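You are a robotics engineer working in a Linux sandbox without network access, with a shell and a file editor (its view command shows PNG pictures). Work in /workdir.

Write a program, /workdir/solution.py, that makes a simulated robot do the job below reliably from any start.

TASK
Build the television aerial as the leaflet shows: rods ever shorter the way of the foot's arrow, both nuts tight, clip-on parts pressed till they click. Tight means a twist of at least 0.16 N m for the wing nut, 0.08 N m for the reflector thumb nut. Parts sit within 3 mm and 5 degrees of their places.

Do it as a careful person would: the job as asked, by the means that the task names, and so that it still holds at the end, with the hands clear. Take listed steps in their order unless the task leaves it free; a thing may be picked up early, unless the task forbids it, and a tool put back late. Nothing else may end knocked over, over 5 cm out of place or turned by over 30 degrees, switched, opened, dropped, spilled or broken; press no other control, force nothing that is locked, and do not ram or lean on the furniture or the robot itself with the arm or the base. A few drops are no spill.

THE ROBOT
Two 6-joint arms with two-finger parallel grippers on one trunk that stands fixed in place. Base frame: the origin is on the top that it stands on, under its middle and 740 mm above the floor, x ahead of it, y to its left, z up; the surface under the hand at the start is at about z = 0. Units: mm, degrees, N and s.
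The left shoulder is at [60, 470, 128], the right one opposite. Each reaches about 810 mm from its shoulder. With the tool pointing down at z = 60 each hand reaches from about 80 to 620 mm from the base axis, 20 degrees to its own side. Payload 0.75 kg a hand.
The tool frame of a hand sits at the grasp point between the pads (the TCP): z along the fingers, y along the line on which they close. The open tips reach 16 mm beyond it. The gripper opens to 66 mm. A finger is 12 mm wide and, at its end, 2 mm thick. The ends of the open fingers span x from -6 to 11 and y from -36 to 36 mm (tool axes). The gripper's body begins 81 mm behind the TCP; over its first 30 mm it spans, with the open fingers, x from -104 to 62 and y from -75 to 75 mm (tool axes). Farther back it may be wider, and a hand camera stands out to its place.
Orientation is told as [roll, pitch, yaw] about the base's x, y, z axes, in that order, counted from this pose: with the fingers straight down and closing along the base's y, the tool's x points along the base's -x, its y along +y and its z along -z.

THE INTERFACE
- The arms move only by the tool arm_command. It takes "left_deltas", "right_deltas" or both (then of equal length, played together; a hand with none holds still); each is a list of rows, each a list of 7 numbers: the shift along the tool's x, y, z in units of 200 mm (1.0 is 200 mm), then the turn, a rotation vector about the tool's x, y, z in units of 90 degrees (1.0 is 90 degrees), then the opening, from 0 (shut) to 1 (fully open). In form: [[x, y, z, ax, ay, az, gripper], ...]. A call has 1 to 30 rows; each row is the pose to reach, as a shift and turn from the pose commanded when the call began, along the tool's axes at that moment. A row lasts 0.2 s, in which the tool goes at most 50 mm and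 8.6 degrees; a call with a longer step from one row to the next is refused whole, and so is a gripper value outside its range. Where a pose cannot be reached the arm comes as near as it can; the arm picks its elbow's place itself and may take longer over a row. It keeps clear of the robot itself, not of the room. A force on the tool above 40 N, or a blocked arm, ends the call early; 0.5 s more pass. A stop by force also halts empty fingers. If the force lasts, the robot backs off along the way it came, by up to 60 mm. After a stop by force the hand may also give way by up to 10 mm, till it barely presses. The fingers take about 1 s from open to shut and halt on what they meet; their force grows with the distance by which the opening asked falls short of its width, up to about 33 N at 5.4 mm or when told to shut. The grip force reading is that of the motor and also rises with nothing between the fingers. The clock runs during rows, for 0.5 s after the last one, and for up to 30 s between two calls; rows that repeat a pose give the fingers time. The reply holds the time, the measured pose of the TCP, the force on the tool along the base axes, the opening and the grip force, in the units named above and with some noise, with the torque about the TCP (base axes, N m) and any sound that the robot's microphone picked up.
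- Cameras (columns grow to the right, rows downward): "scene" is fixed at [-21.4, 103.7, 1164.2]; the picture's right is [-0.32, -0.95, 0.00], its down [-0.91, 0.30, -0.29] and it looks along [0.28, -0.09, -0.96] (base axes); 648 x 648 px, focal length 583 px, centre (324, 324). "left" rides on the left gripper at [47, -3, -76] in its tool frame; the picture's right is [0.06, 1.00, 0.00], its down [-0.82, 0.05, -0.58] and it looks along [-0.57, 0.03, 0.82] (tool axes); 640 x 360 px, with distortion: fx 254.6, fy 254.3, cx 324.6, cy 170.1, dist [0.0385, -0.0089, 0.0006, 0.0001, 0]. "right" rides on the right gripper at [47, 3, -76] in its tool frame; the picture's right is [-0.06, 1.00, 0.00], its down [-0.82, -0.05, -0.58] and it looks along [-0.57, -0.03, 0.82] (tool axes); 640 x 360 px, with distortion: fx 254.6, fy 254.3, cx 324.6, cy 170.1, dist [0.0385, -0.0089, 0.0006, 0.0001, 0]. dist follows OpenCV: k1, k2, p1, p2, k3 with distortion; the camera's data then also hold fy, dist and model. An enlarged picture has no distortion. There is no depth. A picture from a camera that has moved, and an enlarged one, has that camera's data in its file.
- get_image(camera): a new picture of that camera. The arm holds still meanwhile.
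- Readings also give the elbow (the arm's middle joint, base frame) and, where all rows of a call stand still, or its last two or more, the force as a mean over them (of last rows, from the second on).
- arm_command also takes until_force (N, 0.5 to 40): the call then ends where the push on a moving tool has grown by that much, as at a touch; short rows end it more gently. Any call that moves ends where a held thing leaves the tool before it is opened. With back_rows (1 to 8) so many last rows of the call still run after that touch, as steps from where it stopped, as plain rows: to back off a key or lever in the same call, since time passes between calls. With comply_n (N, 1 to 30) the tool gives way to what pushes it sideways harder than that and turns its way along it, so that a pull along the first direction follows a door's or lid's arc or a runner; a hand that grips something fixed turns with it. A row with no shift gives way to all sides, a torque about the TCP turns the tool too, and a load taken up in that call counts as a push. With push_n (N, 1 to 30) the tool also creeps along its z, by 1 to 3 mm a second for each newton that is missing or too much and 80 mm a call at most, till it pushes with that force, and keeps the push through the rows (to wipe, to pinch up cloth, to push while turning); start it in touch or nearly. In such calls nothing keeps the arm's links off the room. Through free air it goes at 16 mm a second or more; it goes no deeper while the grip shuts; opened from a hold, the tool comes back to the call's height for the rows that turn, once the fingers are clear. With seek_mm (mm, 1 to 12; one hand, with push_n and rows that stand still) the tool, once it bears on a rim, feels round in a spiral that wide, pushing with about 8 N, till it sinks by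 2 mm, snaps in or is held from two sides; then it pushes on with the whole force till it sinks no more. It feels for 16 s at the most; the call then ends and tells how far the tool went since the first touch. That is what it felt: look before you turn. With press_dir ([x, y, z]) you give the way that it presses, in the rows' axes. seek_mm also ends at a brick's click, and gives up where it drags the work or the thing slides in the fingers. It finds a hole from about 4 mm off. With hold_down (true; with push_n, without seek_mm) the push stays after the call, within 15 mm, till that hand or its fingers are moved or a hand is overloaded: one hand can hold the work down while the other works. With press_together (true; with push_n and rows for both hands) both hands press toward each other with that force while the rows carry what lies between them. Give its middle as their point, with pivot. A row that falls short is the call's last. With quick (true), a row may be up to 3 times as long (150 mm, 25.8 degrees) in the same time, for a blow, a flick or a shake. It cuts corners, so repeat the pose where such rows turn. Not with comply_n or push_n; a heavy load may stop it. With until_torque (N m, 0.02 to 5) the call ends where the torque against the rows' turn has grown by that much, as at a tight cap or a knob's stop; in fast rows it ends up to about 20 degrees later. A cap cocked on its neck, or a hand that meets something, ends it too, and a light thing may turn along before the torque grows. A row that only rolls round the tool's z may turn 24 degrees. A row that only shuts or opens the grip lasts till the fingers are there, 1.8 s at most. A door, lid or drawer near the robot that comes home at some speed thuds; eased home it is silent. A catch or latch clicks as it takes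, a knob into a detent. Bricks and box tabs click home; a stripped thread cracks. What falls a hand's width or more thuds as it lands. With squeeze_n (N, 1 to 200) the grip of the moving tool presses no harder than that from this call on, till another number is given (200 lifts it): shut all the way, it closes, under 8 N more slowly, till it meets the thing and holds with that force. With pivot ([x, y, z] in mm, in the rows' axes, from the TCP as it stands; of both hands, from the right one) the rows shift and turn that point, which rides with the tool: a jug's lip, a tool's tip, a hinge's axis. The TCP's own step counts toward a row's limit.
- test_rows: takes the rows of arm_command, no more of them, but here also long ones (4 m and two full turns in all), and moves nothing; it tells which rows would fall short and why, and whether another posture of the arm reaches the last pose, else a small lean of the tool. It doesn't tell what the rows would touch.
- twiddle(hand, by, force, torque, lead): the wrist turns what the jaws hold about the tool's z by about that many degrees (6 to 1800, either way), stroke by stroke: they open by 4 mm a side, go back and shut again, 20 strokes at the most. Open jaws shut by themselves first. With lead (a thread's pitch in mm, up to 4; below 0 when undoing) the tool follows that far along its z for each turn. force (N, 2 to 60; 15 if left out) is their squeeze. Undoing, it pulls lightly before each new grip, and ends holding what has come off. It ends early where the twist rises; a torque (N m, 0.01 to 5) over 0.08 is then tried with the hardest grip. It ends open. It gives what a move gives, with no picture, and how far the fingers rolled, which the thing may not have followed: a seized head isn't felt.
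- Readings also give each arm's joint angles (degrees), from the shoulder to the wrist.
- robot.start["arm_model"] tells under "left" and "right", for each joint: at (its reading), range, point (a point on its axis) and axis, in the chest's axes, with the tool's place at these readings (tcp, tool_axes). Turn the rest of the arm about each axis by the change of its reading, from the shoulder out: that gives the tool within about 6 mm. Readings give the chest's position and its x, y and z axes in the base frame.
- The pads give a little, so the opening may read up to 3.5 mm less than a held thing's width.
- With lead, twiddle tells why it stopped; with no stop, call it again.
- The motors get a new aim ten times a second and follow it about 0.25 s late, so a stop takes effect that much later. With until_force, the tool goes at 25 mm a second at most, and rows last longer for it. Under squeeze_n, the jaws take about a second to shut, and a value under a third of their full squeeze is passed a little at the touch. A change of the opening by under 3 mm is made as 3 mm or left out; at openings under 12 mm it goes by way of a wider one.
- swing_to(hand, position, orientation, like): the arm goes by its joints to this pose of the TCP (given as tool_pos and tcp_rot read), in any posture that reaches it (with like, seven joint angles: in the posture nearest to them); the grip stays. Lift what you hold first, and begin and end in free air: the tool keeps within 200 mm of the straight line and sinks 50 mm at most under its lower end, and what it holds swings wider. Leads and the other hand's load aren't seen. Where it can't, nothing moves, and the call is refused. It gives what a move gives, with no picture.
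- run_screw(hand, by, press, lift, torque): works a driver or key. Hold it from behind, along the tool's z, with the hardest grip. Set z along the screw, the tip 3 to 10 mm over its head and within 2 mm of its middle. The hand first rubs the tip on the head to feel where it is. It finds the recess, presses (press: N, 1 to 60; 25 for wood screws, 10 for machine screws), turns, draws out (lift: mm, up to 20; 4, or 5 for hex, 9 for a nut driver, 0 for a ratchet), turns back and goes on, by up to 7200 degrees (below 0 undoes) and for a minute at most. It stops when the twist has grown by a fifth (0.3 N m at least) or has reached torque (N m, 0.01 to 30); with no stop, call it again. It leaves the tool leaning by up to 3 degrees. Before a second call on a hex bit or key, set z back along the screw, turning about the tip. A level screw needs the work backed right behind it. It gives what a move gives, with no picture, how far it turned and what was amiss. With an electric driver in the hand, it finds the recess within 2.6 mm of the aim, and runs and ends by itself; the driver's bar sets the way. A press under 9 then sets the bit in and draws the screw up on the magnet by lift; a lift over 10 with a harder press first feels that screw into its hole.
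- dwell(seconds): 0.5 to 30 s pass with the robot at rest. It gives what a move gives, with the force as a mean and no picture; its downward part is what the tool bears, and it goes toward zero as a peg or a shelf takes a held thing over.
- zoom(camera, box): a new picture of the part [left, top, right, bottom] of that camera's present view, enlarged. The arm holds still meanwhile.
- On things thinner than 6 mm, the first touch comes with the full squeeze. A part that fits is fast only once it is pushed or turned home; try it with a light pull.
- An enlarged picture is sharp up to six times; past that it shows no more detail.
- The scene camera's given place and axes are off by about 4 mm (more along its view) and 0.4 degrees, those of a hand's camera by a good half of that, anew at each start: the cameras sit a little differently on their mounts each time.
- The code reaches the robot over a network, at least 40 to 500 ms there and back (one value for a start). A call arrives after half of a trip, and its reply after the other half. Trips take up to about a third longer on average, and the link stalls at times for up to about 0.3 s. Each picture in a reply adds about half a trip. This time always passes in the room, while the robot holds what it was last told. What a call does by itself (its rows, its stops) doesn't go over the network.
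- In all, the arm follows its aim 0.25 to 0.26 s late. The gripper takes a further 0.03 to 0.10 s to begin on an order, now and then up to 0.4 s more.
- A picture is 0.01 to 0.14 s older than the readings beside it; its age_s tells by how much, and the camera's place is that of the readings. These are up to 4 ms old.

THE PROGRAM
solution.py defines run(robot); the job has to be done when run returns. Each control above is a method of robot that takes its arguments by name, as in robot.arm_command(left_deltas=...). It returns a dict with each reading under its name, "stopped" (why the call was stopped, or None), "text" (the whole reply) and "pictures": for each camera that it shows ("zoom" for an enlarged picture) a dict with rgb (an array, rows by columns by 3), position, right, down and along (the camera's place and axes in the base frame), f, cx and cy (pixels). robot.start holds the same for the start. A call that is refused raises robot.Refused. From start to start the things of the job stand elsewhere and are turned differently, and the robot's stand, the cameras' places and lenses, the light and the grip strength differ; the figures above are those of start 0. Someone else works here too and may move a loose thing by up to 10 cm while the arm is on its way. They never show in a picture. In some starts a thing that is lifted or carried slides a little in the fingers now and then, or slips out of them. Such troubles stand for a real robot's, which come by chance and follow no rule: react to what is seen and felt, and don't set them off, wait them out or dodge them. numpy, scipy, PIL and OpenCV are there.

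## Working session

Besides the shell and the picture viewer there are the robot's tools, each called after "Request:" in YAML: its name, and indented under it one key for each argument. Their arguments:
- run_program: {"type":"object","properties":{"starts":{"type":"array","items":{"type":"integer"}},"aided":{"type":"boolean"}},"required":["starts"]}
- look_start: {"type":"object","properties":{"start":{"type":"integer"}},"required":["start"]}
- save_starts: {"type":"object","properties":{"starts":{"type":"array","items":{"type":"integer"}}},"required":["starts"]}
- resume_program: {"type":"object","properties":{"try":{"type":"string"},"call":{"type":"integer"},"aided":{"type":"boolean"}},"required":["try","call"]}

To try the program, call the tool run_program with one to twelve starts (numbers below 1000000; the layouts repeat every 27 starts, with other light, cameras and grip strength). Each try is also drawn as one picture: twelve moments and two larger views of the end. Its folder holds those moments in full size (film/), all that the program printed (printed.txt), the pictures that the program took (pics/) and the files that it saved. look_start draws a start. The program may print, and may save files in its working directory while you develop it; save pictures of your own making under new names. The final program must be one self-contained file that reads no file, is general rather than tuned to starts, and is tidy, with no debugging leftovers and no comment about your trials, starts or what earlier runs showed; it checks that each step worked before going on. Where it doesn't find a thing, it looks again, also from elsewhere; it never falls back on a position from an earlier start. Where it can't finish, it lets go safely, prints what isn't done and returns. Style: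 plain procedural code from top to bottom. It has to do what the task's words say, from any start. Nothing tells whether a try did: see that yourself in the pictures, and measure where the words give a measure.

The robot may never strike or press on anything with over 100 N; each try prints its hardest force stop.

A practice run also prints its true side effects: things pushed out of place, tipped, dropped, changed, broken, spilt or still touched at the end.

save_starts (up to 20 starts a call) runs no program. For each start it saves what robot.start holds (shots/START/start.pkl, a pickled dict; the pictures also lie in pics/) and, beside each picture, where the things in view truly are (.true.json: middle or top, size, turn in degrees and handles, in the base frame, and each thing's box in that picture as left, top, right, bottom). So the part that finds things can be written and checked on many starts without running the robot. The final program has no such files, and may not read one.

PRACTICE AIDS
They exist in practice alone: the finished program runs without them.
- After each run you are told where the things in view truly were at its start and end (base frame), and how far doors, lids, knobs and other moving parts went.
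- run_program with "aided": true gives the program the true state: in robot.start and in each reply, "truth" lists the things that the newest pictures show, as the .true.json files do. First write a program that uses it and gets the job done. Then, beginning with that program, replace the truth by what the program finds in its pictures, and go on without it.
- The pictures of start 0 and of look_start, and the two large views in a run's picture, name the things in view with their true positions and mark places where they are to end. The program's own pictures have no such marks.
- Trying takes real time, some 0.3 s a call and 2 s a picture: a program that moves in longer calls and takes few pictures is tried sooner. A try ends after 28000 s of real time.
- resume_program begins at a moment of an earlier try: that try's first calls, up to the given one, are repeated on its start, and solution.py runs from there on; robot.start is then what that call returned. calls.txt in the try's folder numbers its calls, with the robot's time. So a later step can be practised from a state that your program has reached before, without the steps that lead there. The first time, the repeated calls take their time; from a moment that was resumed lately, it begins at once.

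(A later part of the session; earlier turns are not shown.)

```bash
cd /workdir && cat src/00_kin.py src/10_solids.py src/40_space.py
```

```text
import itertools
import cv2
import numpy as np
from scipy.optimize import least_squares
from scipy.spatial import cKDTree
from scipy.spatial.transform import Rotation

# ---------------------------------------------------------------- poses (4 x 4, mm)

EX, EY, EZ = np.eye(3)


def unit(v):
    v = np.asarray(v, float)
    return v / max(np.linalg.norm(v), 1e-12)


def rot(axis, degrees):
    return cv2.Rodrigues(unit(axis) * np.radians(degrees))[0]


def rotvec(R):
    return Rotation.from_matrix(R[:3, :3]).as_rotvec()


def pose(p=(0, 0, 0), R=None):
    T = np.eye(4)
    T[:3, 3] = p
    if R is not None:
        T[:3, :3] = R
    return T


def inv(T):
    return pose(-T[:3, :3].T @ T[:3, 3], T[:3, :3].T)


def apply(T, points):
    return np.asarray(points, float) @ T[:3, :3].T + T[:3, 3]


def shifted(T, v):
    return pose(v) @ T


def frame(p, y, z):
    """The pose at p with this z axis and a y axis as near to y as can be."""
    z = unit(z)
    x = unit(np.cross(y, z))
    return pose(p, np.column_stack([x, np.cross(z, x), z]))


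def gap(A, B):
    """Distance (mm) and angle (degrees) between two poses."""
    cosine = (np.trace(A[:3, :3].T @ B[:3, :3]) - 1) / 2
    return np.linalg.norm(A[:3, 3] - B[:3, 3]), np.degrees(np.arccos(np.clip(cosine, -1, 1)))


def between(A, B, t):
    turn = cv2.Rodrigues(t * rotvec(A[:3, :3].T @ B[:3, :3]))[0]
    return pose(A[:3, 3] + t * (B[:3, 3] - A[:3, 3]), A[:3, :3] @ turn)


# ---------------------------------------------------------------- arm kinematics

HANDS = ("left", "right")
OTHER = {"left": "right", "right": "left"}
SIDE = {"left": -1, "right": 1}
SHOULDER = {"left": np.array([60.0, 470.0, 127.8]), "right": np.array([60.0, -470.0, 127.8])}
UPPER_ARM, FOREARM, WRIST_TO_TCP = np.array([60.0, 0.0, 300.0]), 300.0, 199.8
JOINT_RANGE = np.array([[-120, 130], [-70, 68], [22, 165], [-110, 110], [8, 123], [-171, 171]], float)
FINGERS_DOWN = np.diag([-1.0, 1.0, -1.0])


def joint_turn(axis, degrees):
    """Turns about the y (1) or z (2) axis, for any array of angles."""
    i, j = (axis + 1) % 3, (axis + 2) % 3
    T = np.zeros(np.shape(degrees) + (4, 4))
    T[..., 3, 3] = T[..., axis, axis] = 1
    T[..., i, i] = T[..., j, j] = np.cos(np.radians(degrees))
    T[..., j, i] = np.sin(np.radians(degrees))
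    T[..., i, j] = -T[..., j, i]
    return T


def links(hand, q):
    """The frames after each of the six joints, and last the tool's (q may hold many postures)."""
    s, q = SIDE[hand], np.asarray(q, float)
    steps = ((SHOULDER[hand], 2, s), (0, 1, 1), (UPPER_ARM, 1, 1), (EZ * FOREARM, 2, s), (0, 1, 1), (0, 2, s))
    T, out = np.eye(4), []
    for joint, (offset, axis, sign) in enumerate(steps):
        T = T @ pose(offset) @ joint_turn(axis, sign * q[..., joint])
        out.append(T)
    return out + [T @ pose(EZ * WRIST_TO_TCP)]


def posture(hand, T):
    """The elbow-up joint angles that put the tool at T (one pose or many)."""
    w = T[..., :3, 3] - WRIST_TO_TCP * T[..., :3, 2] - SHOULDER[hand]
    upper, reach = np.linalg.norm(UPPER_ARM), np.linalg.norm(w, axis=-1)
    crank = np.degrees(np.arctan2(UPPER_ARM[0], UPPER_ARM[2]))
    bend = np.degrees(np.arccos(np.clip((reach ** 2 - upper ** 2 - FOREARM ** 2) / (2 * upper * FOREARM), -1, 1)))
    rise = np.degrees(np.arccos(np.clip((reach ** 2 + upper ** 2 - FOREARM ** 2) / (2 * upper * reach), -1, 1)))
    q1 = np.degrees(np.arctan2(w[..., 1], w[..., 0]))
    q2 = np.degrees(np.arctan2(np.hypot(w[..., 0], w[..., 1]), w[..., 2])) - rise - crank
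    q3 = bend + crank
    W = joint_turn(1, -q2 - q3) @ joint_turn(2, -q1) @ T
    q4 = np.degrees(np.arctan2(W[..., 1, 2], W[..., 0, 2]))
    q5 = np.degrees(np.arccos(np.clip(W[..., 2, 2], -1, 1)))
    q6 = np.degrees(np.arctan2(W[..., 2, 1], -W[..., 2, 0]))
    return np.stack([SIDE[hand] * q1, q2, q3, SIDE[hand] * q4, q5, SIDE[hand] * q6], -1)


def joint_room(q):
    """How many degrees the posture keeps from the ends of the working range."""
    return np.minimum(q - JOINT_RANGE[:, 0], JOINT_RANGE[:, 1] - q).min(-1)


def tool_pose(position, angles):
    return pose(position, Rotation.from_euler("xyz", angles, degrees=True).as_matrix() @ FINGERS_DOWN)


def tool_angles(T):
    return Rotation.from_matrix(T[:3, :3] @ FINGERS_DOWN).as_euler("xyz", degrees=True)


# ---------------------------------------------------------------- shapes: unions of convex solids

def loft(a, b, colour, smooth=False, caps=True):
    """The convex solid between two polygons with matching corners."""
    a, b = np.array(a, float), np.array(b, float)
    centre, n = np.vstack([a, b]).mean(0), len(a)
    a2, b2 = np.roll(a, -1, 0), np.roll(b, -1, 0)
    normals = np.vstack([np.cross(b2 - a, b - a2), np.cross(a, a2).sum(0), np.cross(b, b2).sum(0)])
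    on = np.vstack([(a + b + a2 + b2) / 4, a.mean(0), b.mean(0)])
    normals *= np.sign(np.sum(normals * (on - centre), 1))[:, None] / np.linalg.norm(normals, axis=1)[:, None]
    edges = [(a[i], b[i], normals[i], normals[(i - 1) % n], smooth) for i in range(n)]
    if caps:
        edges += [(a[i], a2[i], normals[i], normals[n], False) for i in range(n)]
        edges += [(b[i], b2[i], normals[i], normals[n + 1], False) for i in range(n)]
    return {"planes": np.column_stack([normals, np.sum(normals * on, 1)]), "edges": edges,
            "corners": np.vstack([a, b]), "colour": colour, "size": np.linalg.norm(np.vstack([a, b]) - centre, axis=1).max()}


def prism(outline, axis, low, high, colour):
    """An outline in the other two axes, drawn out along axis 0, 1 or 2."""
    return loft(np.insert(np.array(outline, float), axis, low, 1),
                np.insert(np.array(outline, float), axis, high, 1), colour)


def span(size):
    return (-size / 2, size / 2) if np.isscalar(size) else size


def block(x, y, z, colour):
    """A box; each extent is a centred size or a (low, high) pair."""
    (x0, x1), (y0, y1) = span(x), span(y)
    return prism([(x0, y0), (x1, y0), (x1, y1), (x0, y1)], 2, *span(z), colour)


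def circle(centre, axis, diameter, sides):
    u = unit(np.cross(axis, EY if abs(unit(axis)[1]) < 0.9 else EX))
    angles = np.arange(sides)[:, None] * 2 * np.pi / sides
    return np.array(centre) + diameter / 2 * (np.cos(angles) * u + np.sin(angles) * np.cross(unit(axis), u))


def tube(p, q, diameter, colour, end=None, sides=16, caps=True):
    axis = np.subtract(q, p)
    return loft(circle(p, axis, diameter, sides), circle(q, axis, end or diameter, sides), colour, sides > 6, caps)


def post(x, z0, z1, diameter, colour, end=None, sides=20):
    return tube((x, 0, z0), (x, 0, z1), diameter, colour, end, sides)


def mark(outline, normal):
    """A closed line drawn on a face."""
    outline, normal = np.array(outline, float), np.array(normal, float)
    return {"edges": [(p, q, normal, normal, False) for p, q in zip(outline, np.roll(outline, -1, 0))]}


def hole(x, z, diameter, facing=1):
    return mark(circle((x, 0, z), EZ, diameter, 16), EZ * facing)


def mirrored(make):
    return [piece for s in (1, -1) for piece in make(s)]


def depth_outside(shape, points):
    """For each point, about how far it lies outside each solid (below zero: inside)."""
    planes = shape["planes"]
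    return np.maximum.reduceat(points @ planes[:, :3].T - planes[:, 3], shape["first"], axis=1)


def make_shape(pieces, step=0.7):
    """Joins solids and marks and samples their edges; seams in a flush face are no edges."""
    solids = [s for s in pieces if "planes" in s]
    edges = [(*e, s.get("colour")) for s in pieces for e in s["edges"]]
    shape = {"solids": solids, "planes": np.vstack([s["planes"] for s in solids]),
             "first": np.cumsum([0] + [len(s["planes"]) for s in solids[:-1]]),
             "corners": np.vstack([s["corners"] for s in solids])}
    p, q, na, nb, smooth, colour = (np.array(column) for column in zip(*edges))
    counts = np.maximum(1, np.round(np.linalg.norm(q - p, axis=1) / step).astype(int))
    index = np.repeat(np.arange(len(edges)), counts)
    share = np.concatenate([(np.arange(n) + 0.5) / n for n in counts])
    points = p[index] + share[:, None] * (q - p)[index]

    def covered(offsets):
        chunks = np.array_split(points + offsets[index], 1 + len(points) // 2000)
        return np.concatenate([depth_outside(shape, c).min(1) < 0 for c in chunks])

    past_a, past_b = covered(0.1 * na - 0.05 * nb), covered(0.1 * nb - 0.05 * na)
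    real = np.where(covered(0.1 * (na + nb)), past_a != past_b, ~past_a & ~past_b)
    index, share, points = index[real], share[real], points[real]
    along = (q - p) / np.linalg.norm(q - p, axis=1)[:, None]
    shape.update(points=points, along=along[index], na=na[index], nb=nb[index], smooth=smooth[index],
                 colour=colour[index], edge=index, share=share, ends=(p, q),
                 haze=np.where(smooth & (counts * step > 20), 0.3, 0.08)[index])
    shape["probes"] = points[np.unique(np.round(points / 3.0), axis=0, return_index=True)[1]]
    shape["low"], shape["high"] = shape["corners"].min(0), shape["corners"].max(0)
    shape["centre"] = (shape["low"] + shape["high"]) / 2
    shape["radius"] = np.linalg.norm(shape["corners"] - shape["centre"], axis=1).max()
    return shape


# ---------------------------------------------------------------- the room, and what would touch what

WORLD = {}                             # name -> body, for all that stands on the bench
ARM = {hand: {} for hand in HANDS}     # what is known of each arm
FINGERS = {s: make_shape(finger_pieces(s, FINGER_HULL)) for s in (1, -1)}
FINGERS_SEEN = {s: make_shape(finger_pieces(s, FINGER_AS_SEEN)) for s in (1, -1)}
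FINGERTIPS = {s: make_shape(finger_pieces(s, FINGER_AS_SEEN[:2])) for s in (1, -1)}
PALM = make_shape([block(46, 152, (-108, -70), "black"), block((20, 57), 26, (-88, -66), "black"),
                   block((-105, -20), 54, (-132, -90), "black"), post(0, -235, -105, 76, "black", sides=8)], 5.0)
TURNING_PALM = make_shape([post(0, -135, -66, 215, "black", sides=12), post(0, -235, -135, 76, "black", sides=8)], 8.0)
UPPER_LINK = make_shape([tube((0, 0, 60), (0, 0, 300), 84, "black", sides=8),
                         tube((-20, 0, 300), (100, 0, 300), 100, "black", sides=8)], 15.0)
LOWER_LINK = make_shape([tube((0, 0, 0), (0, 0, 215), 70, "black", sides=8)], 10.0)
ARM_BASE = make_shape([post(0, 0, 14, 220, "black", sides=8), post(0, 14, 80, 144, "black", sides=8),
                       post(0, 80, 165, 130, "black", sides=8), block((-195, -60), 105, (0, 78), "black")], 5.0)
TRUNK = make_shape([post(0, 0, 55, 115, "black", sides=8), tube((0, 0, 30), (-150, 0, 760), 70, "black", sides=8)], 10.0)
WALLS = make_shape([block((-900, -835), (-700, 500), (0, 900), "white"), block(1800, (440, 500), (0, 900), "white")], 100.0)


def body_at(T, shape, **more):
    return {"T": T, "shape": shape, **more}


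def robot_stands():
    stands = {hand: small_pose(ARM[hand]["model"][9:15]) for hand in HANDS}
    return [body_at(stands["left"], TRUNK)] + [body_at(T @ pose(SHOULDER[hand] * [1, 1, 0]), ARM_BASE) for hand, T in stands.items()]


def fixtures():
    """What stands in the way besides the things on the bench."""
    return robot_stands() + ([body_at(WORLD["board"]["T"], WALLS)] if "board" in WORLD else [])


def finger_bodies(T, width, shapes=FINGERS):
    return [body_at(T @ pose(EY * s * width / 2), shape) for s, shape in shapes.items()]


def link_bodies(hand, q):
    model = ARM[hand]["model"]
    stand, frames = small_pose(model[9:15]), links(hand, q + joint_errors(model, q))
    return [body_at(stand @ frames[1], UPPER_LINK), body_at(stand @ frames[2], LOWER_LINK)]


def arm_bodies(hand):
    """The arm as it stands now, without what it holds."""
    arm = ARM[hand]
    return finger_bodies(arm["T"], arm["width"]) + [body_at(arm["T"], PALM)] + link_bodies(hand, arm["q"])


def standing(*but):
    """The things on the bench that no hand holds, but for the named ones."""
    held = [arm["held"] for arm in ARM.values()]
    return [body for name, body in WORLD.items() if name not in but and name not in held]


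def middle(body):
    return apply(body["T"], body["shape"]["centre"])


def lowest(body):
    return (body["shape"]["corners"] @ body["T"][2, :3]).min() + body["T"][2, 3]


def clearance(movers, obstacles, enough):
    """The least gap between the two lists of bodies (below zero: overlap), told up to enough."""
    least = enough
    if not obstacles:
        return least
    centres = np.array([middle(b) for b in obstacles])
    radii = np.array([b["shape"]["radius"] for b in obstacles])
    for mover in movers:
        apart = np.linalg.norm(centres - middle(mover), axis=1) - radii - mover["shape"]["radius"]
        for i in np.flatnonzero(apart < enough):
            for a, b in ((mover, obstacles[i]), (obstacles[i], mover)):
                shape, reach = b["shape"], max(least, 0)
                points = apply(inv(b["T"]) @ a["T"], a["shape"]["probes"])
                points = points[np.all((points > shape["low"] - reach) & (points < shape["high"] + reach), 1)]
                if len(points):
                    least = min(least, depth_outside(shape, points).min())
    return least


def hand_fits(hand, T, width, obstacles, margin, bulk=None):
    """Whether the fingers at T keep the margin, and the rest of the arm a wider one."""
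    bulk = margin + 6 if bulk is None else bulk
    q = joints_for(hand, T)
    fingers, palm, (upper, lower) = finger_bodies(T, width), body_at(T, PALM), link_bodies(hand, q)
    return (joint_room(q) > 0 and min(map(lowest, fingers)) > min(margin, 0.8) and lowest(palm) > bulk
            and clearance(fingers, obstacles, margin) >= margin and clearance([palm], obstacles, bulk) >= bulk
            and clearance([upper, lower], [b for b in obstacles if b["shape"] is not ARM_BASE], bulk) >= bulk
            and (q[4] < 60 or clearance([palm], [lower], 5) >= 5) and (q[2] < 130 or clearance([palm], [upper], 5) >= 5))
```

```bash
cd /workdir && cat src/50_arm.py src/60_look.py
```

```text
# ---------------------------------------------------------------- moving the arms
# Poses are true ones in the room; joint angles are as the motors read them.

RIG = {"heard": ""}
FULL_WIDTH = 66.0
PAD = np.array([3.0, 0.0, 16.0])   # the middle of the fingers' ends, in the tool's frame
REST = np.array([-8.0, -42.0, 122.0, 0.0, 95.0, 0.0])
STIFFNESS = np.array([43.0, 265.0, 227.0, 10.0, 37.0, 10.4])  # N m per radian
MODEL_SPREAD = np.array([3.0] * 6 + [0.5] * 3 + [12, 12, 2, 0.2, 0.2, 0.4] + [2, 2, 2, 0.3, 0.3, 0.3])


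class Trouble(Exception):
    """A step has not worked."""


def small_pose(six):
    return pose(six[:3], cv2.Rodrigues(np.radians(six[3:]))[0])


def joint_errors(model, q):
    """What the joints truly stand at beyond their readings: a fixed part, and a droop under the arm's weight."""
    upper, fore = np.sin(np.radians(q[..., 1] + 11)), np.sin(np.radians(q[..., 1] + q[..., 2]))
    tool, none = np.sin(np.radians(q[..., 1] + q[..., 2] + q[..., 4])), np.zeros_like(upper)
    droop = [none, model[6] * (0.6 * upper + 0.4 * fore), model[7] * fore, none, model[8] * tool, none]
    return model[:6] + np.stack(droop, -1)


def modelled_pose(hand, q, model):
    return small_pose(model[9:15]) @ links(hand, q + joint_errors(model, q))[-1] @ small_pose(model[15:])


def pose_for(hand, q):
    return ARM[hand]["trim"] @ modelled_pose(hand, q, ARM[hand]["model"])


def joints_for(hand, T):
    model = ARM[hand]["model"]
    q = posture(hand, inv(ARM[hand]["trim"] @ small_pose(model[9:15])) @ T @ inv(small_pose(model[15:])))
    return q - joint_errors(model, q - joint_errors(model, q))


def update_pose(hand):
    arm = ARM[hand]
    arm["T"] = pose_for(hand, arm["q"])
    if arm["held"]:
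        WORLD[arm["held"]]["T"] = arm["T"] @ arm["grip"]


def take_readings(reply):
    RIG["heard"] += str(reply.get("heard", ""))
    for hand, arm in ARM.items():
        arm["q"] = posture(hand, tool_pose(reply[hand + "_tool_pos"], reply[hand + "_tcp_rot"]))
        arm["width"] = reply[hand + "_grip_width"]
        arm["force"] = np.array(reply.get(hand + "_mean force", reply[hand + "_wrist_force"]))
        arm["torque"] = np.array(reply[hand + "_ft_torque"])
        update_pose(hand)
    return reply


def connect(robot):
    RIG["robot"] = robot
    for hand, arm in ARM.items():
        arm.update(model=np.zeros(len(MODEL_SPREAD)), trim=np.eye(4), held=None, hold=None, among=None, opening=FULL_WIDTH, known=False,
                   bias=np.zeros(6), samples=[])
    take_readings(robot.start)
    for hand, arm in ARM.items():
        lose_command(hand)
        arm["mount"] = inv(arm["T"]) @ camera_pose(robot.start["pictures"][hand])
    RIG["arms at start"] = arm_bodies("left") + arm_bodies("right") + fixtures()


def command_for(hand, q, way=0):
    """The command at which the joints come to rest at q, after turning this way (-1, 0 or 1 each) against friction."""
    reach = np.sin(np.radians(q[1] + 11))
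    sag, sticking = np.array([0, 0.58 + 0.9 * reach, 0.37, 0, 0.05, 0]), np.array([0.17, 0.46 + 0.58 * reach, 0.37, 0.16, 0.16, 0.17])
    return q - sag - ARM[hand]["bias"] + sticking * way


def lose_command(hand):
    """After a stop or a feeling move, the arm's command is only known to be near where the arm stands."""
    arm = ARM[hand]
    arm.update(goal=arm["q"], sent=command_for(hand, arm["q"]), known=False)


def row_for(start, T, opening):
    step = inv(start) @ T
    return [*(step[:3, 3] / 200), *(rotvec(step) / (np.pi / 2)), opening / FULL_WIDTH]


def play(hand, commands, **options):
    """Sends joint commands as rows of tool poses, with rows in between where a step is too long."""
    arm = ARM[hand]
    while len(commands):
        start, rows = links(hand, arm["sent"])[-1], []
        q, T = arm["sent"], start
        while len(commands) and len(rows) < 30 and gap(start, T)[1] < 150:
            mm, degrees = gap(T, links(hand, commands[0])[-1])
            only_roll = np.allclose(q[:5], commands[0][:5])
            parts = int(max(mm / 40, degrees / (22 if only_roll or options.get("quick") else 7.5))) + 1
            q = q + (commands[0] - q) / parts
            commands = commands[1:] if parts == 1 else commands
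            T = links(hand, q)[-1]
            rows.append(row_for(start, T, arm["opening"]))
        reply = take_readings(RIG["robot"].arm_command(**{hand + "_deltas": rows}, **options))
        arm["sent"] = q
        if reply["stopped"]:
            lose_command(hand)
            raise Trouble(f"the {hand} arm was stopped: {reply['stopped']}")


def leading(hand, postures):
    """Commands that take the joints through the postures, each a little ahead by what friction holds back."""
    turned, way, commands = ARM[hand]["q"], np.zeros(6), []
    for q in postures:
        moved = np.abs(q - turned) > (0.06, 0.15, 0.15, 0.1, 0.12, 0.1)
        way, turned = np.where(moved, np.sign(q - turned), way), np.where(moved, q, turned)
        commands.append(command_for(hand, q, way))
    return commands


def follow(hand, postures, free=True):
    """Goes through the postures and eases off at the end, so that the joints do not creep on."""
    arm, commands = ARM[hand], leading(hand, postures)
    arm["goal"] = postures[-1]
    play(hand, commands + commands[-1:] * 2 + [command_for(hand, postures[-1])])
    miss = arm["q"] - postures[-1]
    if free and arm["known"]:
        arm["bias"] = arm["bias"] + 0.1 * np.clip(miss, -0.4, 0.4)
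    elif free:
        arm["sent"] = arm["sent"] + 0.6 * np.clip(miss, -1.5, 1.5)


def line_postures(hand, start, end, pace):
    mm, degrees = gap(start, end)
    count = int(max(mm, 4 * degrees) / pace) + 1
    return list(joints_for(hand, np.array([between(start, end, (i + 1) / count) for i in range(count)])))


def move(hand, T, pace=8.0, free=True):
    """Goes to T in a straight line, at pace mm a row; free tells that nothing is touched there."""
    postures = line_postures(hand, pose_for(hand, ARM[hand]["goal"]), T, pace)
    if joint_room(np.array(postures)).min() < -4:
        raise Trouble(f"the {hand} arm does not reach that far")
    follow(hand, postures, free)


def settle(hand, T, within, free=True):
    """Goes to T, and again while the fingertips miss it by more than so many mm along the tool's axes."""
    for tries in range(6):
        miss = apply(inv(T) @ ARM[hand]["T"], PAD) - PAD
        if tries == 5 or np.all(np.abs(miss) < within) and gap(T, ARM[hand]["T"])[1] < 2.5:
            return miss
        if tries == 2:
            regain_command(hand)
        move(hand, T, 3.0, free)


def set_fingers(hand, width, **options):
    arm, width = ARM[hand], float(np.clip(width, 0, FULL_WIDTH))
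    if width != arm["opening"] or width > arm["width"] + 5:
        arm["opening"] = width
        play(hand, [arm["sent"]] * 2, **options)


def regain_command(hand):
    """Tells the arm anew which pose to hold, since commands that build on each other drift."""
    arm = ARM[hand]
    q = command_for(hand, arm["q"])
    T = links(hand, q)[-1]
    try:
        reply = take_readings(RIG["robot"].swing_to(hand=hand, position=T[:3, 3].tolist(), like=np.insert(q, 2, 0).tolist(),
                                                    orientation=tool_angles(T).tolist()))
    except RIG["robot"].Refused:
        return
    arm.update(goal=arm["q"], sent=q, known=not reply["stopped"])


def guard_allows(hand, T, back):
    """Near the robot's own body, asks whether the arm would go to T, coming along its fingers from so far back."""
    if clearance(finger_bodies(T, 30) + [body_at(T, PALM)], robot_stands(), 90) >= 90:
        return True
    ends = [command_for(hand, joints_for(hand, T @ pose(-mm * EZ))) for mm in (back, -8)]
    postures = np.vstack([np.linspace(ARM[hand]["sent"], raised(hand, ends[0], 110, -50), 11), ends])
    poses = links(hand, postures)[-1]
    rows = np.array([row_for(poses[0], T, 30) for T in poses[1:]])
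    for before, row in zip(rows, rows[1:]):
        row[3:6] = min(row[3:6], row[3:6] - 4 * unit(row[3:6]), key=lambda turn: np.linalg.norm(turn - before[3:6]))
    try:
        short = RIG["robot"].test_rows(**{hand + "_deltas": rows.tolist()}).get(hand + " hand would fall short", "")
    except RIG["robot"].Refused:
        return False
    return "other arm" in short or not any(row in short.split("(")[0] for row in ("11", "12"))


def joint_line(hand, a, b, spacing):
    """Postures from a to b, so close that no part of the hand or its load goes further than spacing."""
    arm = ARM[hand]
    lever = max(110, WORLD[arm["held"]]["shape"]["radius"]) if arm["held"] else 110
    poses = links(hand, np.linspace(a, b, 5))[-1]
    length = sum(mm + lever * np.radians(degrees) for mm, degrees in map(gap, poses, poses[1:]))
    return np.linspace(a, b, int(length / spacing) + 2)[1:]


def arm_at(hand, q):
    """The fingers, the palm and the two links of the arm in this posture, and then what it holds."""
    arm, T = ARM[hand], pose_for(hand, q)
    load = [body_at(T @ arm["grip"], SHAPES[arm["held"]])] if arm["held"] else []
    return finger_bodies(T, arm["width"]) + [body_at(T, PALM)] + link_bodies(hand, q) + load


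def others_arm(hand):
    return arm_at(OTHER[hand], ARM[OTHER[hand]]["q"])


def posture_is_free(hand, q, room):
    """Whether the arm and its load keep so far from all things, and twice as far from the other arm."""
    obstacles, mine = standing() + fixtures(), arm_at(hand, q)
    load = mine[5:]
    return (hand_fits(hand, mine[2]["T"], ARM[hand]["width"], obstacles, room, room)
            and clearance(mine, others_arm(hand), 2 * room) >= 2 * room
            and (not load or lowest(load[0]) >= room and clearance(load, obstacles + mine[3:5], room) >= room))


def route_is_free(hand, route, ends, margin):
    """Whether the arm keeps the margin all the way; near the ends (poses of the tool) less will do."""
    qs = np.vstack([joint_line(hand, a, b, 14) for a, b in zip(route, route[1:])])
    poses = pose_for(hand, qs)
    for i in np.argsort(np.arange(1, len(qs) + 1) * 0.618 % 1):
        from_end = min(mm + 2 * degrees for mm, degrees in (gap(poses[i], end) for end in ends))
        if from_end > 3 and not posture_is_free(hand, qs[i], min(margin, 0.5 + 0.2 * from_end)):
            return False
    return True


def raised(hand, q, rise, inward):
    """The posture with the wrist higher and nearer to the shoulder, and the tool as level as it was."""
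    T = links(hand, q)[-1]
    toward = unit((SHOULDER[hand] - T[:3, 3]) * [1, 1, 0])
    return np.clip(posture(hand, shifted(T, rise * EZ + inward * toward)), JOINT_RANGE[:, 0] + 1, JOINT_RANGE[:, 1] - 1)


def explored_route(hand, start, end, tries):
    """Grows a tree of free moves from either end, till the two can be joined."""
    trees, ends, dice = ([[start]], [[end]]), pose_for(hand, np.array([start, end])), np.random.default_rng(0)
    weights = np.array([1, 1, 1, 0.5, 0.5, 0.35])
    for _ in range(tries):
        aim = start + dice.random(6) * (end - start) + dice.normal(size=6) * 22 / weights
        aim, ways = np.clip(aim, JOINT_RANGE[:, 0] + 1, JOINT_RANGE[:, 1] - 1), []
        for tree in trees:
            way = min(tree, key=lambda way: np.linalg.norm((aim - way[-1]) * weights))
            step = aim - way[-1]
            q = way[-1] + step * min(1, dice.uniform(5, 35) / np.linalg.norm(step * weights))
            if route_is_free(hand, [way[-1], q], ends, 8):
                tree.append(way + [q])
            ways.append(tree[-1] if tree[-1][-1] is q else way)
        if route_is_free(hand, [ways[0][-1], ways[1][-1]], ends, 8):
            return ways[0] + ways[1][::-1]
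    return None


def find_route(hand, start, end, apart, tries):
    """Postures that lead from start to end: by the shortest of some plain detours, or else by exploring."""
    if clearance(arm_at(hand, end), others_arm(hand), apart) < apart or not posture_is_free(hand, end, 0.5):
        return None
    detours = [(0, 0), (50, 0), (100, 30), (160, 70), (60, 100), (220, 140), (140, 200), (120, -70)]
    ups, downs = ([[raised(hand, q, *detour)] if any(detour) else [] for detour in detours] for q in (start, end))
    routes = [[start] + a + b + [end] for a, b in itertools.product(ups, downs)]
    routes += [[start] + a + [np.r_[a[0][:5], end[5]]] + b + [end] for a, b in zip(ups[1:], downs[1:])]
    routes += [[start] + a + [np.r_[b[0][:5], start[5]]] + b + [end] for a, b in zip(ups[1:], downs[1:])]
    routes.sort(key=lambda route: np.abs(np.diff(route, axis=0))[:, :3].sum())
    ends = pose_for(hand, np.array([start, end]))
    free = (route for margin in (22, 10) for route in routes if route_is_free(hand, route, ends, margin))
    return next(free, None) or explored_route(hand, start, end, tries)


def try_travel(hand, T, tries=0, ask_for_way=True):
    """Takes the hand through free air to T; the other arm makes way if it has to. Tells whether there is a way."""
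    arm, other = ARM[hand], OTHER[hand]
    end = joints_for(hand, T)
    if arm["known"] and np.abs(end - arm["goal"]).max() < 0.5:
        return True
    if np.linalg.norm(T[:3, 3] - arm["T"][:3, 3]) > 100:
        arm["trim"] = np.eye(4)
        update_pose(hand)
        end = joints_for(hand, T)
    may_ask = ask_for_way and not ARM[other]["held"] and not ARM[other]["among"] and not resting(other)
    route = may_ask and find_route(hand, arm["goal"], end, 50, 0)
    if not route and may_ask:
        try_travel(other, rest_pose(other), tries, False)
    route = route or find_route(hand, arm["goal"], end, 18, tries)
    if not route:
        return False
    regain_command(hand)
    postures = []
    for a, b in zip(route, route[1:]):
        shares = np.linspace(0, 1, len(joint_line(hand, a, b, 24 if arm["held"] else 32)) + 3)[1:]
        postures += [a + (b - a) * (0.5 - 0.5 * np.cos(np.pi * t)) for t in shares]
    follow(hand, postures)
    if np.abs(arm["q"] - end).max() > 4:
        lose_command(hand)
        raise Trouble(f"the {hand} arm has not arrived")
    return True


def travel(hand, T):
    if not try_travel(hand, T, 400):
        raise Trouble(f"the {hand} arm has no free way")


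def travel_to_any(hand, poses):
    """Takes the hand to the first of the poses to which there is a way, and opens it there. Tells whether there is one."""
    first, again = itertools.tee(itertools.islice((T for T in poses if guard_allows(hand, T, 0)), 6))
    arrived = any(try_travel(hand, T) for T in first) or any(try_travel(hand, T, 150) for T in itertools.islice(again, 2))
    if arrived:
        set_fingers(hand, FULL_WIDTH)
    return arrived


def rest_pose(hand):
    return modelled_pose(hand, REST, ARM[hand]["model"])


def resting(hand):
    return np.abs(ARM[hand]["goal"] - REST).max() < 3


def rest(hand):
    if not resting(hand):
        travel(hand, rest_pose(hand))


# ---------------------------------------------------------------- taking pictures

SCENE = {}   # the fixed camera
POOR_EYES = []   # places from which a hand's camera has not made things out
BENCH = np.array([(x, y, z) for x in (10, 620) for y in (-700, 600) for z in (0, 60)], float)


def zoom(camera, box):
    return RIG["robot"].zoom(camera=camera, box=[round(float(edge), 1) for edge in box])["pictures"]["zoom"]


def scene_view(points=BENCH, scale=3):
    """The fixed camera's view of all the points, pieced together from enlarged pictures."""
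    whole, side = SCENE["picture"], 648 // scale
    centre = np.array([whole["cx"], whole["cy"]])
    pixels = project({"f": whole["f"], "centre": centre}, apply(inv(SCENE["T"]), points))
    low, high = np.clip(pixels.min(0), 0, 640).astype(int), np.clip(pixels.max(0) + 1, 8, 648).astype(int)
    hull, size = cv2.convexHull(pixels.astype(np.float32)), np.maximum(high - low, 8) * scale
    image = np.zeros((size[1], size[0], 3), np.uint8)
    for corner in itertools.product(*(np.minimum(range(a, max(b, a + 1), side), 648 - side) for a, b in zip(low, high))):
        square = np.float32(corner + side * np.array([(0, 0), (1, 0), (1, 1), (0, 1)]))
        if cv2.intersectConvexConvex(hull, square)[0] > 0:
            tile = zoom("scene", [*corner, *square[2]])
            gain = whole["f"] * scale / tile["f"]
            shift = (centre - low) * scale - 0.5 - gain * (np.array([tile["cx"], tile["cy"]]) - 0.5)
            cv2.warpAffine(tile["rgb"], np.c_[gain * np.eye(2), np.round(shift, 2)], tuple(size.tolist()), image,
                           cv2.INTER_NEAREST, cv2.BORDER_TRANSPARENT)
    cx, cy = (centre - low) * scale
    view = make_view({"rgb": image, "f": whole["f"] * scale, "cx": cx, "cy": cy}, SCENE)
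    view["blind"] = arm_bodies("left") + arm_bodies("right") + robot_stands()
    return view


def hand_camera(hand):
    arm = ARM[hand]
    return {"T": arm["T"] @ arm["mount"], "hand": hand, "q": arm["q"]}


def hand_view(camera, aim=None, size=None):
    """A hand camera's view of so many mm round the aim, or all that it sees."""
    box = [0, 0, 640, 360]
    if aim is not None:
        local = apply(inv(camera["T"]), aim)
        flat = local[:2] / max(local[2], 1)
        pixel = np.array([324.6, 170.1]) + 254.5 * flat * (1 + 0.035 * min(flat @ flat, 2))
        half = np.clip(0.5 * size * 254.5 / max(local[2], 1), 30, 180) * np.array([16 / 9, 1])
        pixel = np.clip(pixel, half, np.array([640, 360]) - half)
        box = [*(pixel - half), *(pixel + half)]
    return dict(make_view(zoom(camera["hand"], box), camera), blind=blind_spots(camera))


def blind_spots(camera):
    """What of the robot may hide things from a hand's camera; its own fingers go with the camera."""
    arm = ARM[camera["hand"]]
    fingers = finger_bodies(inv(arm["mount"]), arm["width"], FINGERS_SEEN)
    other = arm_bodies(OTHER[camera["hand"]])
    return ([dict(body, rides=True, halo=1.0) for body in fingers]
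            + [dict(body, halo=2.0) for body in other] + robot_stands())


def letdowns(eyes):
    """How often the view from about each of these places has been of no use."""
    return sum((np.linalg.norm(eyes - eye, axis=-1) < 55 for eye in POOR_EYES), np.zeros(eyes.shape[:-1]))


def viewpoints(hand, aim, distances, elevations, points=()):
    """The reachable tool poses from which the hand's camera sees the aim, and as many of the points as can be."""
    arm, poses = ARM[hand], []
    rays = [inv(arm["mount"] @ pose(R=rot(EX, pitch))) for pitch in ((8, 21) if len(points) else (8,))]
    for distance, elevation, azimuth, ray in itertools.product(distances, elevations, range(0, 360, 20), rays):
        back = rot(EZ, azimuth) @ rot(EY, -elevation) @ EX
        T = frame(aim + distance * back, rot(EZ, azimuth) @ EY, -back)
        poses.append(T @ joint_turn(2, np.arange(0, 360, 30)) @ ray)
    poses = np.concatenate(poses)
    qs = joints_for(hand, poses)
    poses, qs = poses[joint_room(qs) > 3], qs[joint_room(qs) > 3]
    cost = np.abs(qs - arm["q"]) @ [1, 1, 1, 0.5, 0.5, 0.2] + 8 * np.maximum(15 - joint_room(qs), 0) + 1.5 * np.abs(qs[:, 3])
    cost += 250 * letdowns((poses @ arm["mount"])[:, :3, 3])
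    if len(points):
        screens = [body for body in standing() + fixtures() if np.linalg.norm(middle(body) - aim) < 120 + body["shape"]["radius"]]
        shares = np.array([seen_share(hand, T, FULL_WIDTH, points, screens) for T in poses])
        good = shares > 0.55 * shares.max(initial=0)
        poses, cost = poses[good], (cost - 700 * shares)[good]
    return poses[np.argsort(cost)]


def seen_share(hand, T, width, points, screens):
    """Which share of the points the hand's camera would see with the tool at T."""
    camera = T @ ARM[hand]["mount"]
    local = apply(inv(camera), points)
    inside = np.all(np.abs(local[:, :2]) < local[:, 2:] * [1.05, 0.6], 1)
    return np.mean(inside & in_sight(camera[:3, 3], points, finger_bodies(T, width - 3, FINGERS_SEEN) + screens))


def in_sight(eye, points, bodies):
    free = np.ones(len(points), bool)
    for body in bodies:
        free &= ~hidden(points, eye, body, -0.3)
    return free


def go_and_look(hand, aim, distances=(270,), elevations=(70, 55), points=(), margin=30):
    """Takes the hand to where its camera sees the aim from above. Tells whether there is such a place."""
    obstacles, mount = standing() + fixtures(), ARM[hand]["mount"]
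    return travel_to_any(hand, (T for T in viewpoints(hand, aim, distances, elevations, points)
                                if T[2, 3] > 15 + 4 * margin and hand_fits(hand, T, FULL_WIDTH, obstacles, margin)
                                and in_sight((T @ mount)[:3, 3], np.array([aim + 30 * EZ]), fixtures()).all()))
```

```bash
cd /workdir && cat src/80_plan.py src/90_job.py
```

```text
# ---------------------------------------------------------------- planning how a part is taken, turned and brought

FITTED = ["foot"]   # what has been built so far; each of its parts knows its "seat" on the one under it
LEANS = np.arange(0, 360, 10)
ALL_ROUND = [rot(EZ, angle) @ EX for angle in range(0, 180, 30)]
# A pinch: the point between the pads, the way they close, the width there, how far the tips reach past the point,
# and the most that the hand may lean when the part is fitted in this hold.
PINCHES = {"mast": [((0, 0, 60), EX, 20, 6, 60), ((0, 0, 45), EX, 20, 6, 60), ((0, 0, 60), EY, 20, 6, -1),
                    ((0, 0, 97), EY, 22, 4, 30)],
           "boom": [((0, 0, -4.5), EY, 15, 3.5, 30)] + [((x, 0, -7.5), EZ, 15, 4, 95) for x in (-75, 64)],
           "clamp": [((0, 0, -2), EY, 22, 3.5, 30), ((0, 0, -1), EX, 30, 3, -1)]
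           + [((0, y, z), EX, 30, 2, -1) for y in (-9, 9) for z in (-4.5, 0)] + [((x, 0, -1), EY, 22, 2, -1) for x in (-9, 9)],
           "wing nut": [((0, 0, 5.5), EY, 13.8, 3.5, 0), ((0, 0, 7), EY, 13.8, 1.5, -1)]
           + [((0, 0, 12.5), rot(EZ, roll) @ EX, 35.5, bite, -1) for roll in (-16, -8, 0, 8, 16) for bite in (3.3, 4.4, 5.5)]
           + [((0, 0, z), EX, 35.5, 1.5, -1) for z in (9, 12.5)] + [((0, 0, 7), EZ, 14, bite, -1) for bite in (3.3, 1, -1.5)],
           "reflector": [((-34, 0, 78), EX, 12, 8, 20), ((-34, 0, 63), EY, 14.6, 4, 60), ((-10, 0, -3), EY, 22, 4, 40)],
           "thumb nut": [((0, 0, z), axis, 16.1, bite, most) for axis in ALL_ROUND for z, bite, most in ((9.5, 3, 30), (7.5, 1.5, -1))]
           + [((0, 0, 7), EZ, 14, bite, -1) for bite in (3, -2)],
           "dipole": [((0, 0, 17), EX, 38, 6, 30), ((0, 0, 19.5), EY, 44, 3, -1), ((0, 0, -6), EY, 21.9, 3, -1)],
           "balun": [((0, 0, z), axis, 9.4, bite, most) for axis in ALL_ROUND for z, bite, most in ((22, 4, 30), (18, 2.5, -1))],
           "lid": [((0, 0, z), axis, width, bite, most) for axis, width in ((EX, 43.1), (EY, 49.1))
                   for z, bite, most in ((-1, 3, 30), (0.5, 2, -1), (-4.5, 2, -1))],
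           "cap": [((0, 0, z), axis, 16, bite, most) for axis in ALL_ROUND for z, bite, most in ((9.5, 4, 30), (7, 2.5, -1))]
           + [((0, 0, 8.5), EZ, 17, bite, -1) for bite in (4, -2)],
           **{colour: [((0, 0, 8), EX, 14, 4, 20)] + [((x, 0, z), EY, 21.9, 2.5, -1) for x in (-5, 5) for z in (-5.5, -4.2, -2.5)]
              for colour in RODS}}
# The ways in which a part may be put down, and by how many degrees it may be off them when it is let go.
RESTS = {"mast": ([ON_SIDE, ON_SIDE.T], 0), "boom": ([UPRIGHT], 0), "clamp": ([UPRIGHT, ON_SIDE, ON_SIDE.T], 10),
         "wing nut": ([UPRIGHT] + [ON_SIDE @ rot(EZ, roll) for roll in (-12, 12)], 20),
         "reflector": ([UPRIGHT], 0), "thumb nut": ([UPRIGHT, ON_SIDE], 10), "dipole": ([UPRIGHT, ON_END, ON_END.T], 0),
         "balun": ([UPRIGHT], 40), "lid": ([UPRIGHT, ON_SIDE, ON_END], 0), "cap": ([UPRIGHT, ON_SIDE], 20),
         **{colour: ([UPRIGHT, ON_END, ON_END.T], 10) for colour in RODS}}
HOLDS = {}                                # name -> all the ways to hold that part
SHUNNED = {name: [] for name in STEPS}    # name -> the holds that have been tried on it without getting it anywhere


def place_of(name, turn=0):
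    parent, place = STEPS[name][:2]
    return (WORLD[parent]["T"] if parent in FITTED else place_of(parent)) @ pose(place, rot(EZ, turn))


def places_of(name):
    return [place_of(name, turn) for turn in range(0, 360, STEPS[name][2])]


def planned(name):
    return body_at(place_of(name), SHAPES[name])


def stand_off(tool):
    """How far back along its fingers a hand begins and ends a grasp: less up on the aerial, where the arms are stretched."""
    return np.where(tool[..., 2, 3] > 120, 22.0, 45.0)


def drawn_back(tool, share=1.0):
    out = tool.copy()
    out[..., :3, 3] -= share * stand_off(tool)[..., None] * tool[..., :3, 2]
    return out


def holds_of(name):
    """Every pinch at every lean and either way round, for each hand; "T" is the tool's pose in the part's frame."""
    if name not in HOLDS:
        part, holds = [body_at(np.eye(4), SHAPES[name])], []
        for (point, axis, width, bite, most), sign, lean in itertools.product(PINCHES[name], (1, -1), LEANS):
            along = rot(axis, lean) @ (EY if axis[2] else -EZ)
            T = frame(point, sign * axis, along) @ pose(bite * EZ - PAD)
            clear = all(clearance(finger_bodies(T @ pose(-back * EZ), width + 5), part, 1) >= 1 for back in (0, 8, 20))
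            tips = np.array([T @ (x, s * (width / 2 + 3), PAD[2] + 0.3, 1) for x in (-2, 9.3) for s in (1, -1)])
            holds.append({"T": T, "tips": tips, "width": width, "bite": bite,
                          "clear": clear and clearance([body_at(T, PALM)], part, 4) >= 4,
                          "fits": -along[2] >= np.cos(np.radians(max(most, 0) + 1)) and most >= 0})
        HOLDS[name] = [dict(hold, hand=hand) for hand in HANDS for hold in holds]
    return HOLDS[name]


def reach_costs(name, poses, rise=20):
    """For each pose of the part and each hold, how awkward that is; infinite out of reach or too near the bench."""
    holds = holds_of(name)
    costs = np.full((len(poses), len(holds)), np.inf)
    for hand in HANDS:
        index = np.array([i for i, hold in enumerate(holds) if hold["clear"] and hold["hand"] == hand])
        tools = poses[:, None] @ np.array([holds[i]["T"] for i in index])
        rows, columns = np.nonzero(tools[..., 2, 2] < 0.1)
        tools = tools[rows, columns]
        room = joint_room(joints_for(hand, np.array([tools, drawn_back(tools), shifted(tools, rise * EZ)]))).min(0)
        palm = (tools[:, 2, :3] @ PALM["corners"].T).min(1) + tools[:, 2, 3]
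        tips = (np.array([holds[i]["tips"] for i in index])[columns] @ poses[rows, :3].transpose(0, 2, 1)).reshape(-1, 3)
        tip = (tips[:, 2] - support_height(tips)).reshape(len(rows), -1).min(1) if len(rows) else 0
        cost = (1.2 * np.arccos(np.minimum(-tools[:, 2, 2], 1)) + 0.15 * np.maximum(12 - room, 0)
                + 0.1 * np.maximum(25 - palm, 0) + 1.5 * np.abs(tools[:, 2, 1]))
        good = (room > 0.5) & (palm > 9) & (tip > 0.6)
        costs[rows[good], index[columns[good]]] = cost[good]
    return costs


def finger_room(name, T, hold, obstacles):
    """How far each finger can stand off the part at T while the hand comes and goes; None if it cannot."""
    hand, tool, part = hold["hand"], T @ hold["T"], [body_at(T, SHAPES[name])]
    if hand_fits(hand, tool, hold["width"], obstacles, 0.6, 5):
        for room in (6, 4, 2.5):
            width = hold["width"] + 2 * room
            if (all(hand_fits(hand, drawn_back(tool, share), width, obstacles, 0.6 + 4 * share, 5) for share in (0, 0.2, 0.4, 0.7, 1))
                    and clearance(finger_bodies(tool, width), part, 1) >= 1):
                return room
    return None


def way_out(name, T, hold, obstacles):
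    """The shift that takes the held part from T into free air: straight up, or else up and back along the fingers."""
    hand, tool = hold["hand"], T @ hold["T"]
    under = [WORLD["board"], WORLD["tray"]] + [WORLD[n] for n in FITTED if clearance([body_at(T, SHAPES[name])], [WORLD[n]], 2) < 2]
    above = [body for body in obstacles if not any(body is other for other in under)]
    for shift, things in ((40 * EZ, above), (22 * EZ - 35 * tool[:3, 2], obstacles), (6 * EZ - 50 * tool[:3, 2], obstacles)):
        end = shifted(tool, shift)
        load = [body_at(shifted(T, shift), SHAPES[name])]
        if (all(clearance([body_at(shifted(T, share * shift), SHAPES[name])], things, 0) > -0.7 for share in np.linspace(0.1, 0.9, 9))
                and clearance(load, obstacles + link_bodies(hand, joints_for(hand, end)), 4) >= 4
                and all(hand_fits(hand, shifted(tool, share * shift), hold["width"], obstacles, 3 * share, 5) for share in (0.3, 0.6, 1))):
            return shift
    return None


def stop_at(name, T, hold, obstacles, fitting=False):
    """How the hand takes or leaves the part at T in this hold, and what that adds to the cost; None if it cannot."""
    room = finger_room(name, T, hold, obstacles)
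    out = room and (EZ if fitting else way_out(name, T, hold, obstacles))
    if out is None or not guard_allows(hold["hand"], T @ hold["T"], stand_off(T @ hold["T"])):
        return None
    return {"T": T, "hold": hold, "opening": hold["width"] + 2 * room, "out": out,
            "cost": {6: 0, 4: 0.3, 2.5: 1}[room] + 0.5 * (1 - unit(out)[2])}


def awkwardness(name, obstacles):
    """The cost of the easiest way to take the part as it lies; infinite if there is none."""
    T, best = WORLD[name]["T"], np.inf
    costs = reach_costs(name, T[None])[0]
    for i in np.argsort(costs):
        if costs[i] < best - 0.1 and (stop := stop_at(name, T, holds_of(name)[i], obstacles)):
            best = min(best, costs[i] + stop["cost"])
    return best


def loose_near(body, reach, *but):
    """The loose parts within reach of the body, the nearest first."""
    gaps = {name: clearance([WORLD[name]], [body], reach) for name in STEPS if name in WORLD and name not in [*FITTED, *but]}
    return sorted((name for name in gaps if gaps[name] < reach), key=gaps.get)


def in_the_way(name, waiting):
    """The loose parts that had better go before this one is taken."""
    near, now = loose_near(WORLD[name], 70, name, *waiting), awkwardness(name, standing(name) + fixtures())
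    enough = max(awkwardness(name, standing(name, *near) + fixtures()) + 1, 2) if near and now > 2 else now
    if now <= enough:
        return []
    for other in near[::-1]:
        fewer = [n for n in near if n != other]
        near = fewer if awkwardness(name, standing(name, *fewer) + fixtures()) <= enough else near
    return sorted(near, key=lambda other: awkwardness(other, standing(other) + fixtures()))


def shut_in_by(name):
    """The later parts that would be hard to get at once this one is fitted."""
    others = []
    for other in loose_near(planned(name), 170, name):
        then = awkwardness(other, standing(name, other) + fixtures() + [planned(name)])
        if then > 1.5 and then > awkwardness(other, standing(other) + fixtures()) + 0.3:
            others.append(other)
    return others


def free_spots(name, avoided):
    """Spots of the bench with much room round them: some for both hands and some on each side."""
    grid = np.array([(x, y, 0.0) for x in range(110, 481, 15) for y in range(-510, 511, 15)])
    ring = 22 * np.array([rot(EZ, angle) @ EX for angle in range(0, 360, 45)])
    heights = support_height((grid[:, None] + ring).reshape(-1, 3)).reshape(len(grid), -1)
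    grid[:, 2] = heights[:, 0]
    points = np.vstack([apply(b["T"], b["shape"]["probes"]) for b in standing(name) + robot_stands() + avoided])
    points = points[(points[:, 2] > 10) & (points[:, 2] < 250)]
    room = np.minimum(cKDTree(points[:, :2]).query(grid[:, :2])[0], 130) * (np.ptp(heights, axis=1) < 1)
    reach = np.array([np.linalg.norm((grid - SHOULDER[hand])[:, :2], axis=1) for hand in HANDS])
    spots = []
    for worth in (room - np.maximum(reach.max(0) - 490, 0), *(room - 0.4 * np.abs(r - 380) for r in reach)):
        for _ in range(3):
            spots.append(grid[np.argmax(worth)])
            worth[np.linalg.norm(grid - spots[-1], axis=1) < 60] = -np.inf
    return spots


def bench_poses(name, avoided=()):
    """Poses in which the part can be put down on free spots; one way is that in which it lies now."""
    shape, rests, now, poses = SHAPES[name], RESTS[name][0], WORLD[name]["T"][:3, :3], []
    rests = rests + [now] * all(rest[2] @ now[2] < 0.97 for rest in rests)
    for spot, rest, yaw in itertools.product(free_spots(name, list(avoided)), rests, range(0, 360, 30)):
        R = rot(EZ, yaw) @ rest
        T = pose(spot - R @ (shape["centre"] if name != "reflector" else [-15, 0, 0]), R)
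        T[2, 3] += spot[2] - lowest(body_at(T, shape))
        poses.append(T)
    return poses


def lies_free(name, T, obstacles):
    """Whether the part can be put down at T, clear of all else and on one level."""
    points = apply(T, SHAPES[name]["probes"])
    low = points[points[:, 2] < points[:, 2].min() + 12]
    return (np.ptp(support_height(low)) < 1 and clearance([body_at(shifted(T, 2 * EZ), SHAPES[name])], obstacles, 1) >= 1
            and clearance([body_at(shifted(T, 12 * EZ), SHAPES[name])], obstacles, 10) >= 10)


def best_legs(costs, first_goal, slack):
    """The cheapest way from pose 0 to a goal, as legs (from pose, hold, to pose, hold that the hand stands as there)."""
    to_go = np.where(np.arange(len(costs)) >= first_goal, 0.0, np.inf)
    holds, rounds = np.arange(costs.shape[1]), []
    for _ in range(4):
        options = costs + to_go[:, None]
        options[0] = np.inf
        ends, value, stands = options.argmin(0), options.min(0), holds.copy()
        on_bench = options[:first_goal].argmin(0), options[:first_goal].min(0)
        for steps in range(-slack // 10, slack // 10 + 1):
            other = holds - holds % len(LEANS) + (holds + steps) % len(LEANS)
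            better = on_bench[1][other] + 0.25 * steps ** 2 < value
            ends[better], stands[better] = on_bench[0][other][better], other[better]
            value[better] = on_bench[1][other][better] + 0.25 * steps ** 2
        totals = costs[:first_goal] + value
        to_go = np.r_[totals.min(1) + 3, to_go[first_goal:]]
        rounds.append((totals.argmin(1), ends, stands))
    legs, at = [], 0
    while np.isfinite(to_go[0]) and at < first_goal:
        best, ends, stands = rounds.pop()
        legs.append((at, best[at], ends[best[at]], stands[best[at]]))
        at = legs[-1][2]
    return legs


def first_leg(name, goals, fitting):
    """The first leg of the best way to bring the part to one of the goals, by way of the bench if need be; or None."""
    holds, obstacles = holds_of(name), standing(name) + fixtures()
    for direct in (True, False):
        poses = np.array([WORLD[name]["T"], *([] if direct else bench_poses(name)), *goals])
        costs, first_goal, stops = reach_costs(name, poses), len(poses) - len(goals), {}
        np.add.at(costs[0], SHUNNED[name], 0.7)
        if fitting:
            costs[first_goal:] = np.where([hold["fits"] for hold in holds],
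                                          2 * reach_costs(name, poses[first_goal:], STEPS[name][3] + 14), np.inf)
        while legs := best_legs(costs, first_goal, RESTS[name][1]):
            unchecked = [stop for leg in legs for stop in (leg[:2], leg[2:]) if stop not in stops]
            if not unchecked:
                return {"name": name, "index": legs[0][1], "from": stops[legs[0][:2]], "to": stops[legs[0][2:]], "last": len(legs) == 1}
            for at, hold in dict.fromkeys(unchecked):
                at_place = fitting and at >= first_goal
                if at > 0 and not at_place and not lies_free(name, poses[at], obstacles):
                    costs[at] = np.inf
                    break
                stop = stops[at, hold] = stop_at(name, poses[at], holds[hold], obstacles, at_place)
                costs[at, hold] += stop["cost"] if stop else np.inf
    return None


def plan(name, fitting):
    """The first leg of the way to the part's place, or else to a spot well out of the way; or None."""
    if not fitting:
        return first_leg(name, bench_poses(name, [WORLD[name], *(planned(n) for n in STEPS if n not in FITTED)]), False)
    leg = first_leg(name, places_of(name), True)
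    if leg is None and name == "boom" and "seat" not in WORLD[name]:
        # A boom on its side may have to be laid on the mast the wrong way round, to be taken from above there.
        return first_leg(name, [place_of(name, 180)], True)
    return leg


# ---------------------------------------------------------------- the job

SETBACKS = (Trouble, ArithmeticError, LookupError, ValueError)


def attempt(what, step, *arguments):
    """Tells whether the step has worked; if not, prints why."""
    try:
        step(*arguments)
    except (*SETBACKS, RIG["robot"].Refused) as trouble:
        print(f"{what}: {trouble}")
        return False
    return True


def set_down_here(hand):
    """The last resort: lowers what is held till it stands on something, and lets go."""
    arm = ARM[hand]
    if arm["held"]:
        body = WORLD[arm["held"]]
        things = standing() + fixtures()
        drops = np.arange(0, lowest(body), 2.0)
        drop = next((mm for mm in drops if clearance([body_at(shifted(body["T"], -mm * EZ), body["shape"])], things, 1) < 1), lowest(body))
        attempt("setting down", farthest_move, hand, -drop * EZ, 3.0)
        let_go(hand, arm["width"] + 10)


def empty_hands():
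    for hand in HANDS:
        if not any(attempt("putting back", empty_hand, hand) for _ in range(3)):
            attempt("letting go", set_down_here, hand)


def do_step(name, tries):
    if tries:
        take_stock()
    else:
        RIG["heard"] = ""
    if name not in FITTED:
        for other in shut_in_by(name) if tries < 3 else ():
            put_aside(other)
        fit_part(name)
    if name in NUTS:
        tighten(name)
    press_home(name)


def build():
    """Goes through the leaflet's steps, each till it has worked. Gives the parts that are not done."""
    to_do = list(STEPS)
    while to_do:
        for tries in range(8):
            if attempt(to_do[0], do_step, to_do[0], tries):
                break
            empty_hands()
        else:
            break
        to_do.pop(0)
    return to_do


def prepare():
    WORLD.clear()
    survey()
    for name in missing():
        if name not in WORLD:
            search(name)
    WORLD["foot"]["group"] = "aerial"


def run(robot):
    connect(robot)
    to_do = build() if any(attempt("survey", prepare) for _ in range(3)) else list(STEPS)
    for hand in HANDS:
        attempt("going to rest", rest, hand)
    print("Not done: " + ", ".join(to_do) if to_do else "The aerial is built.")
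```

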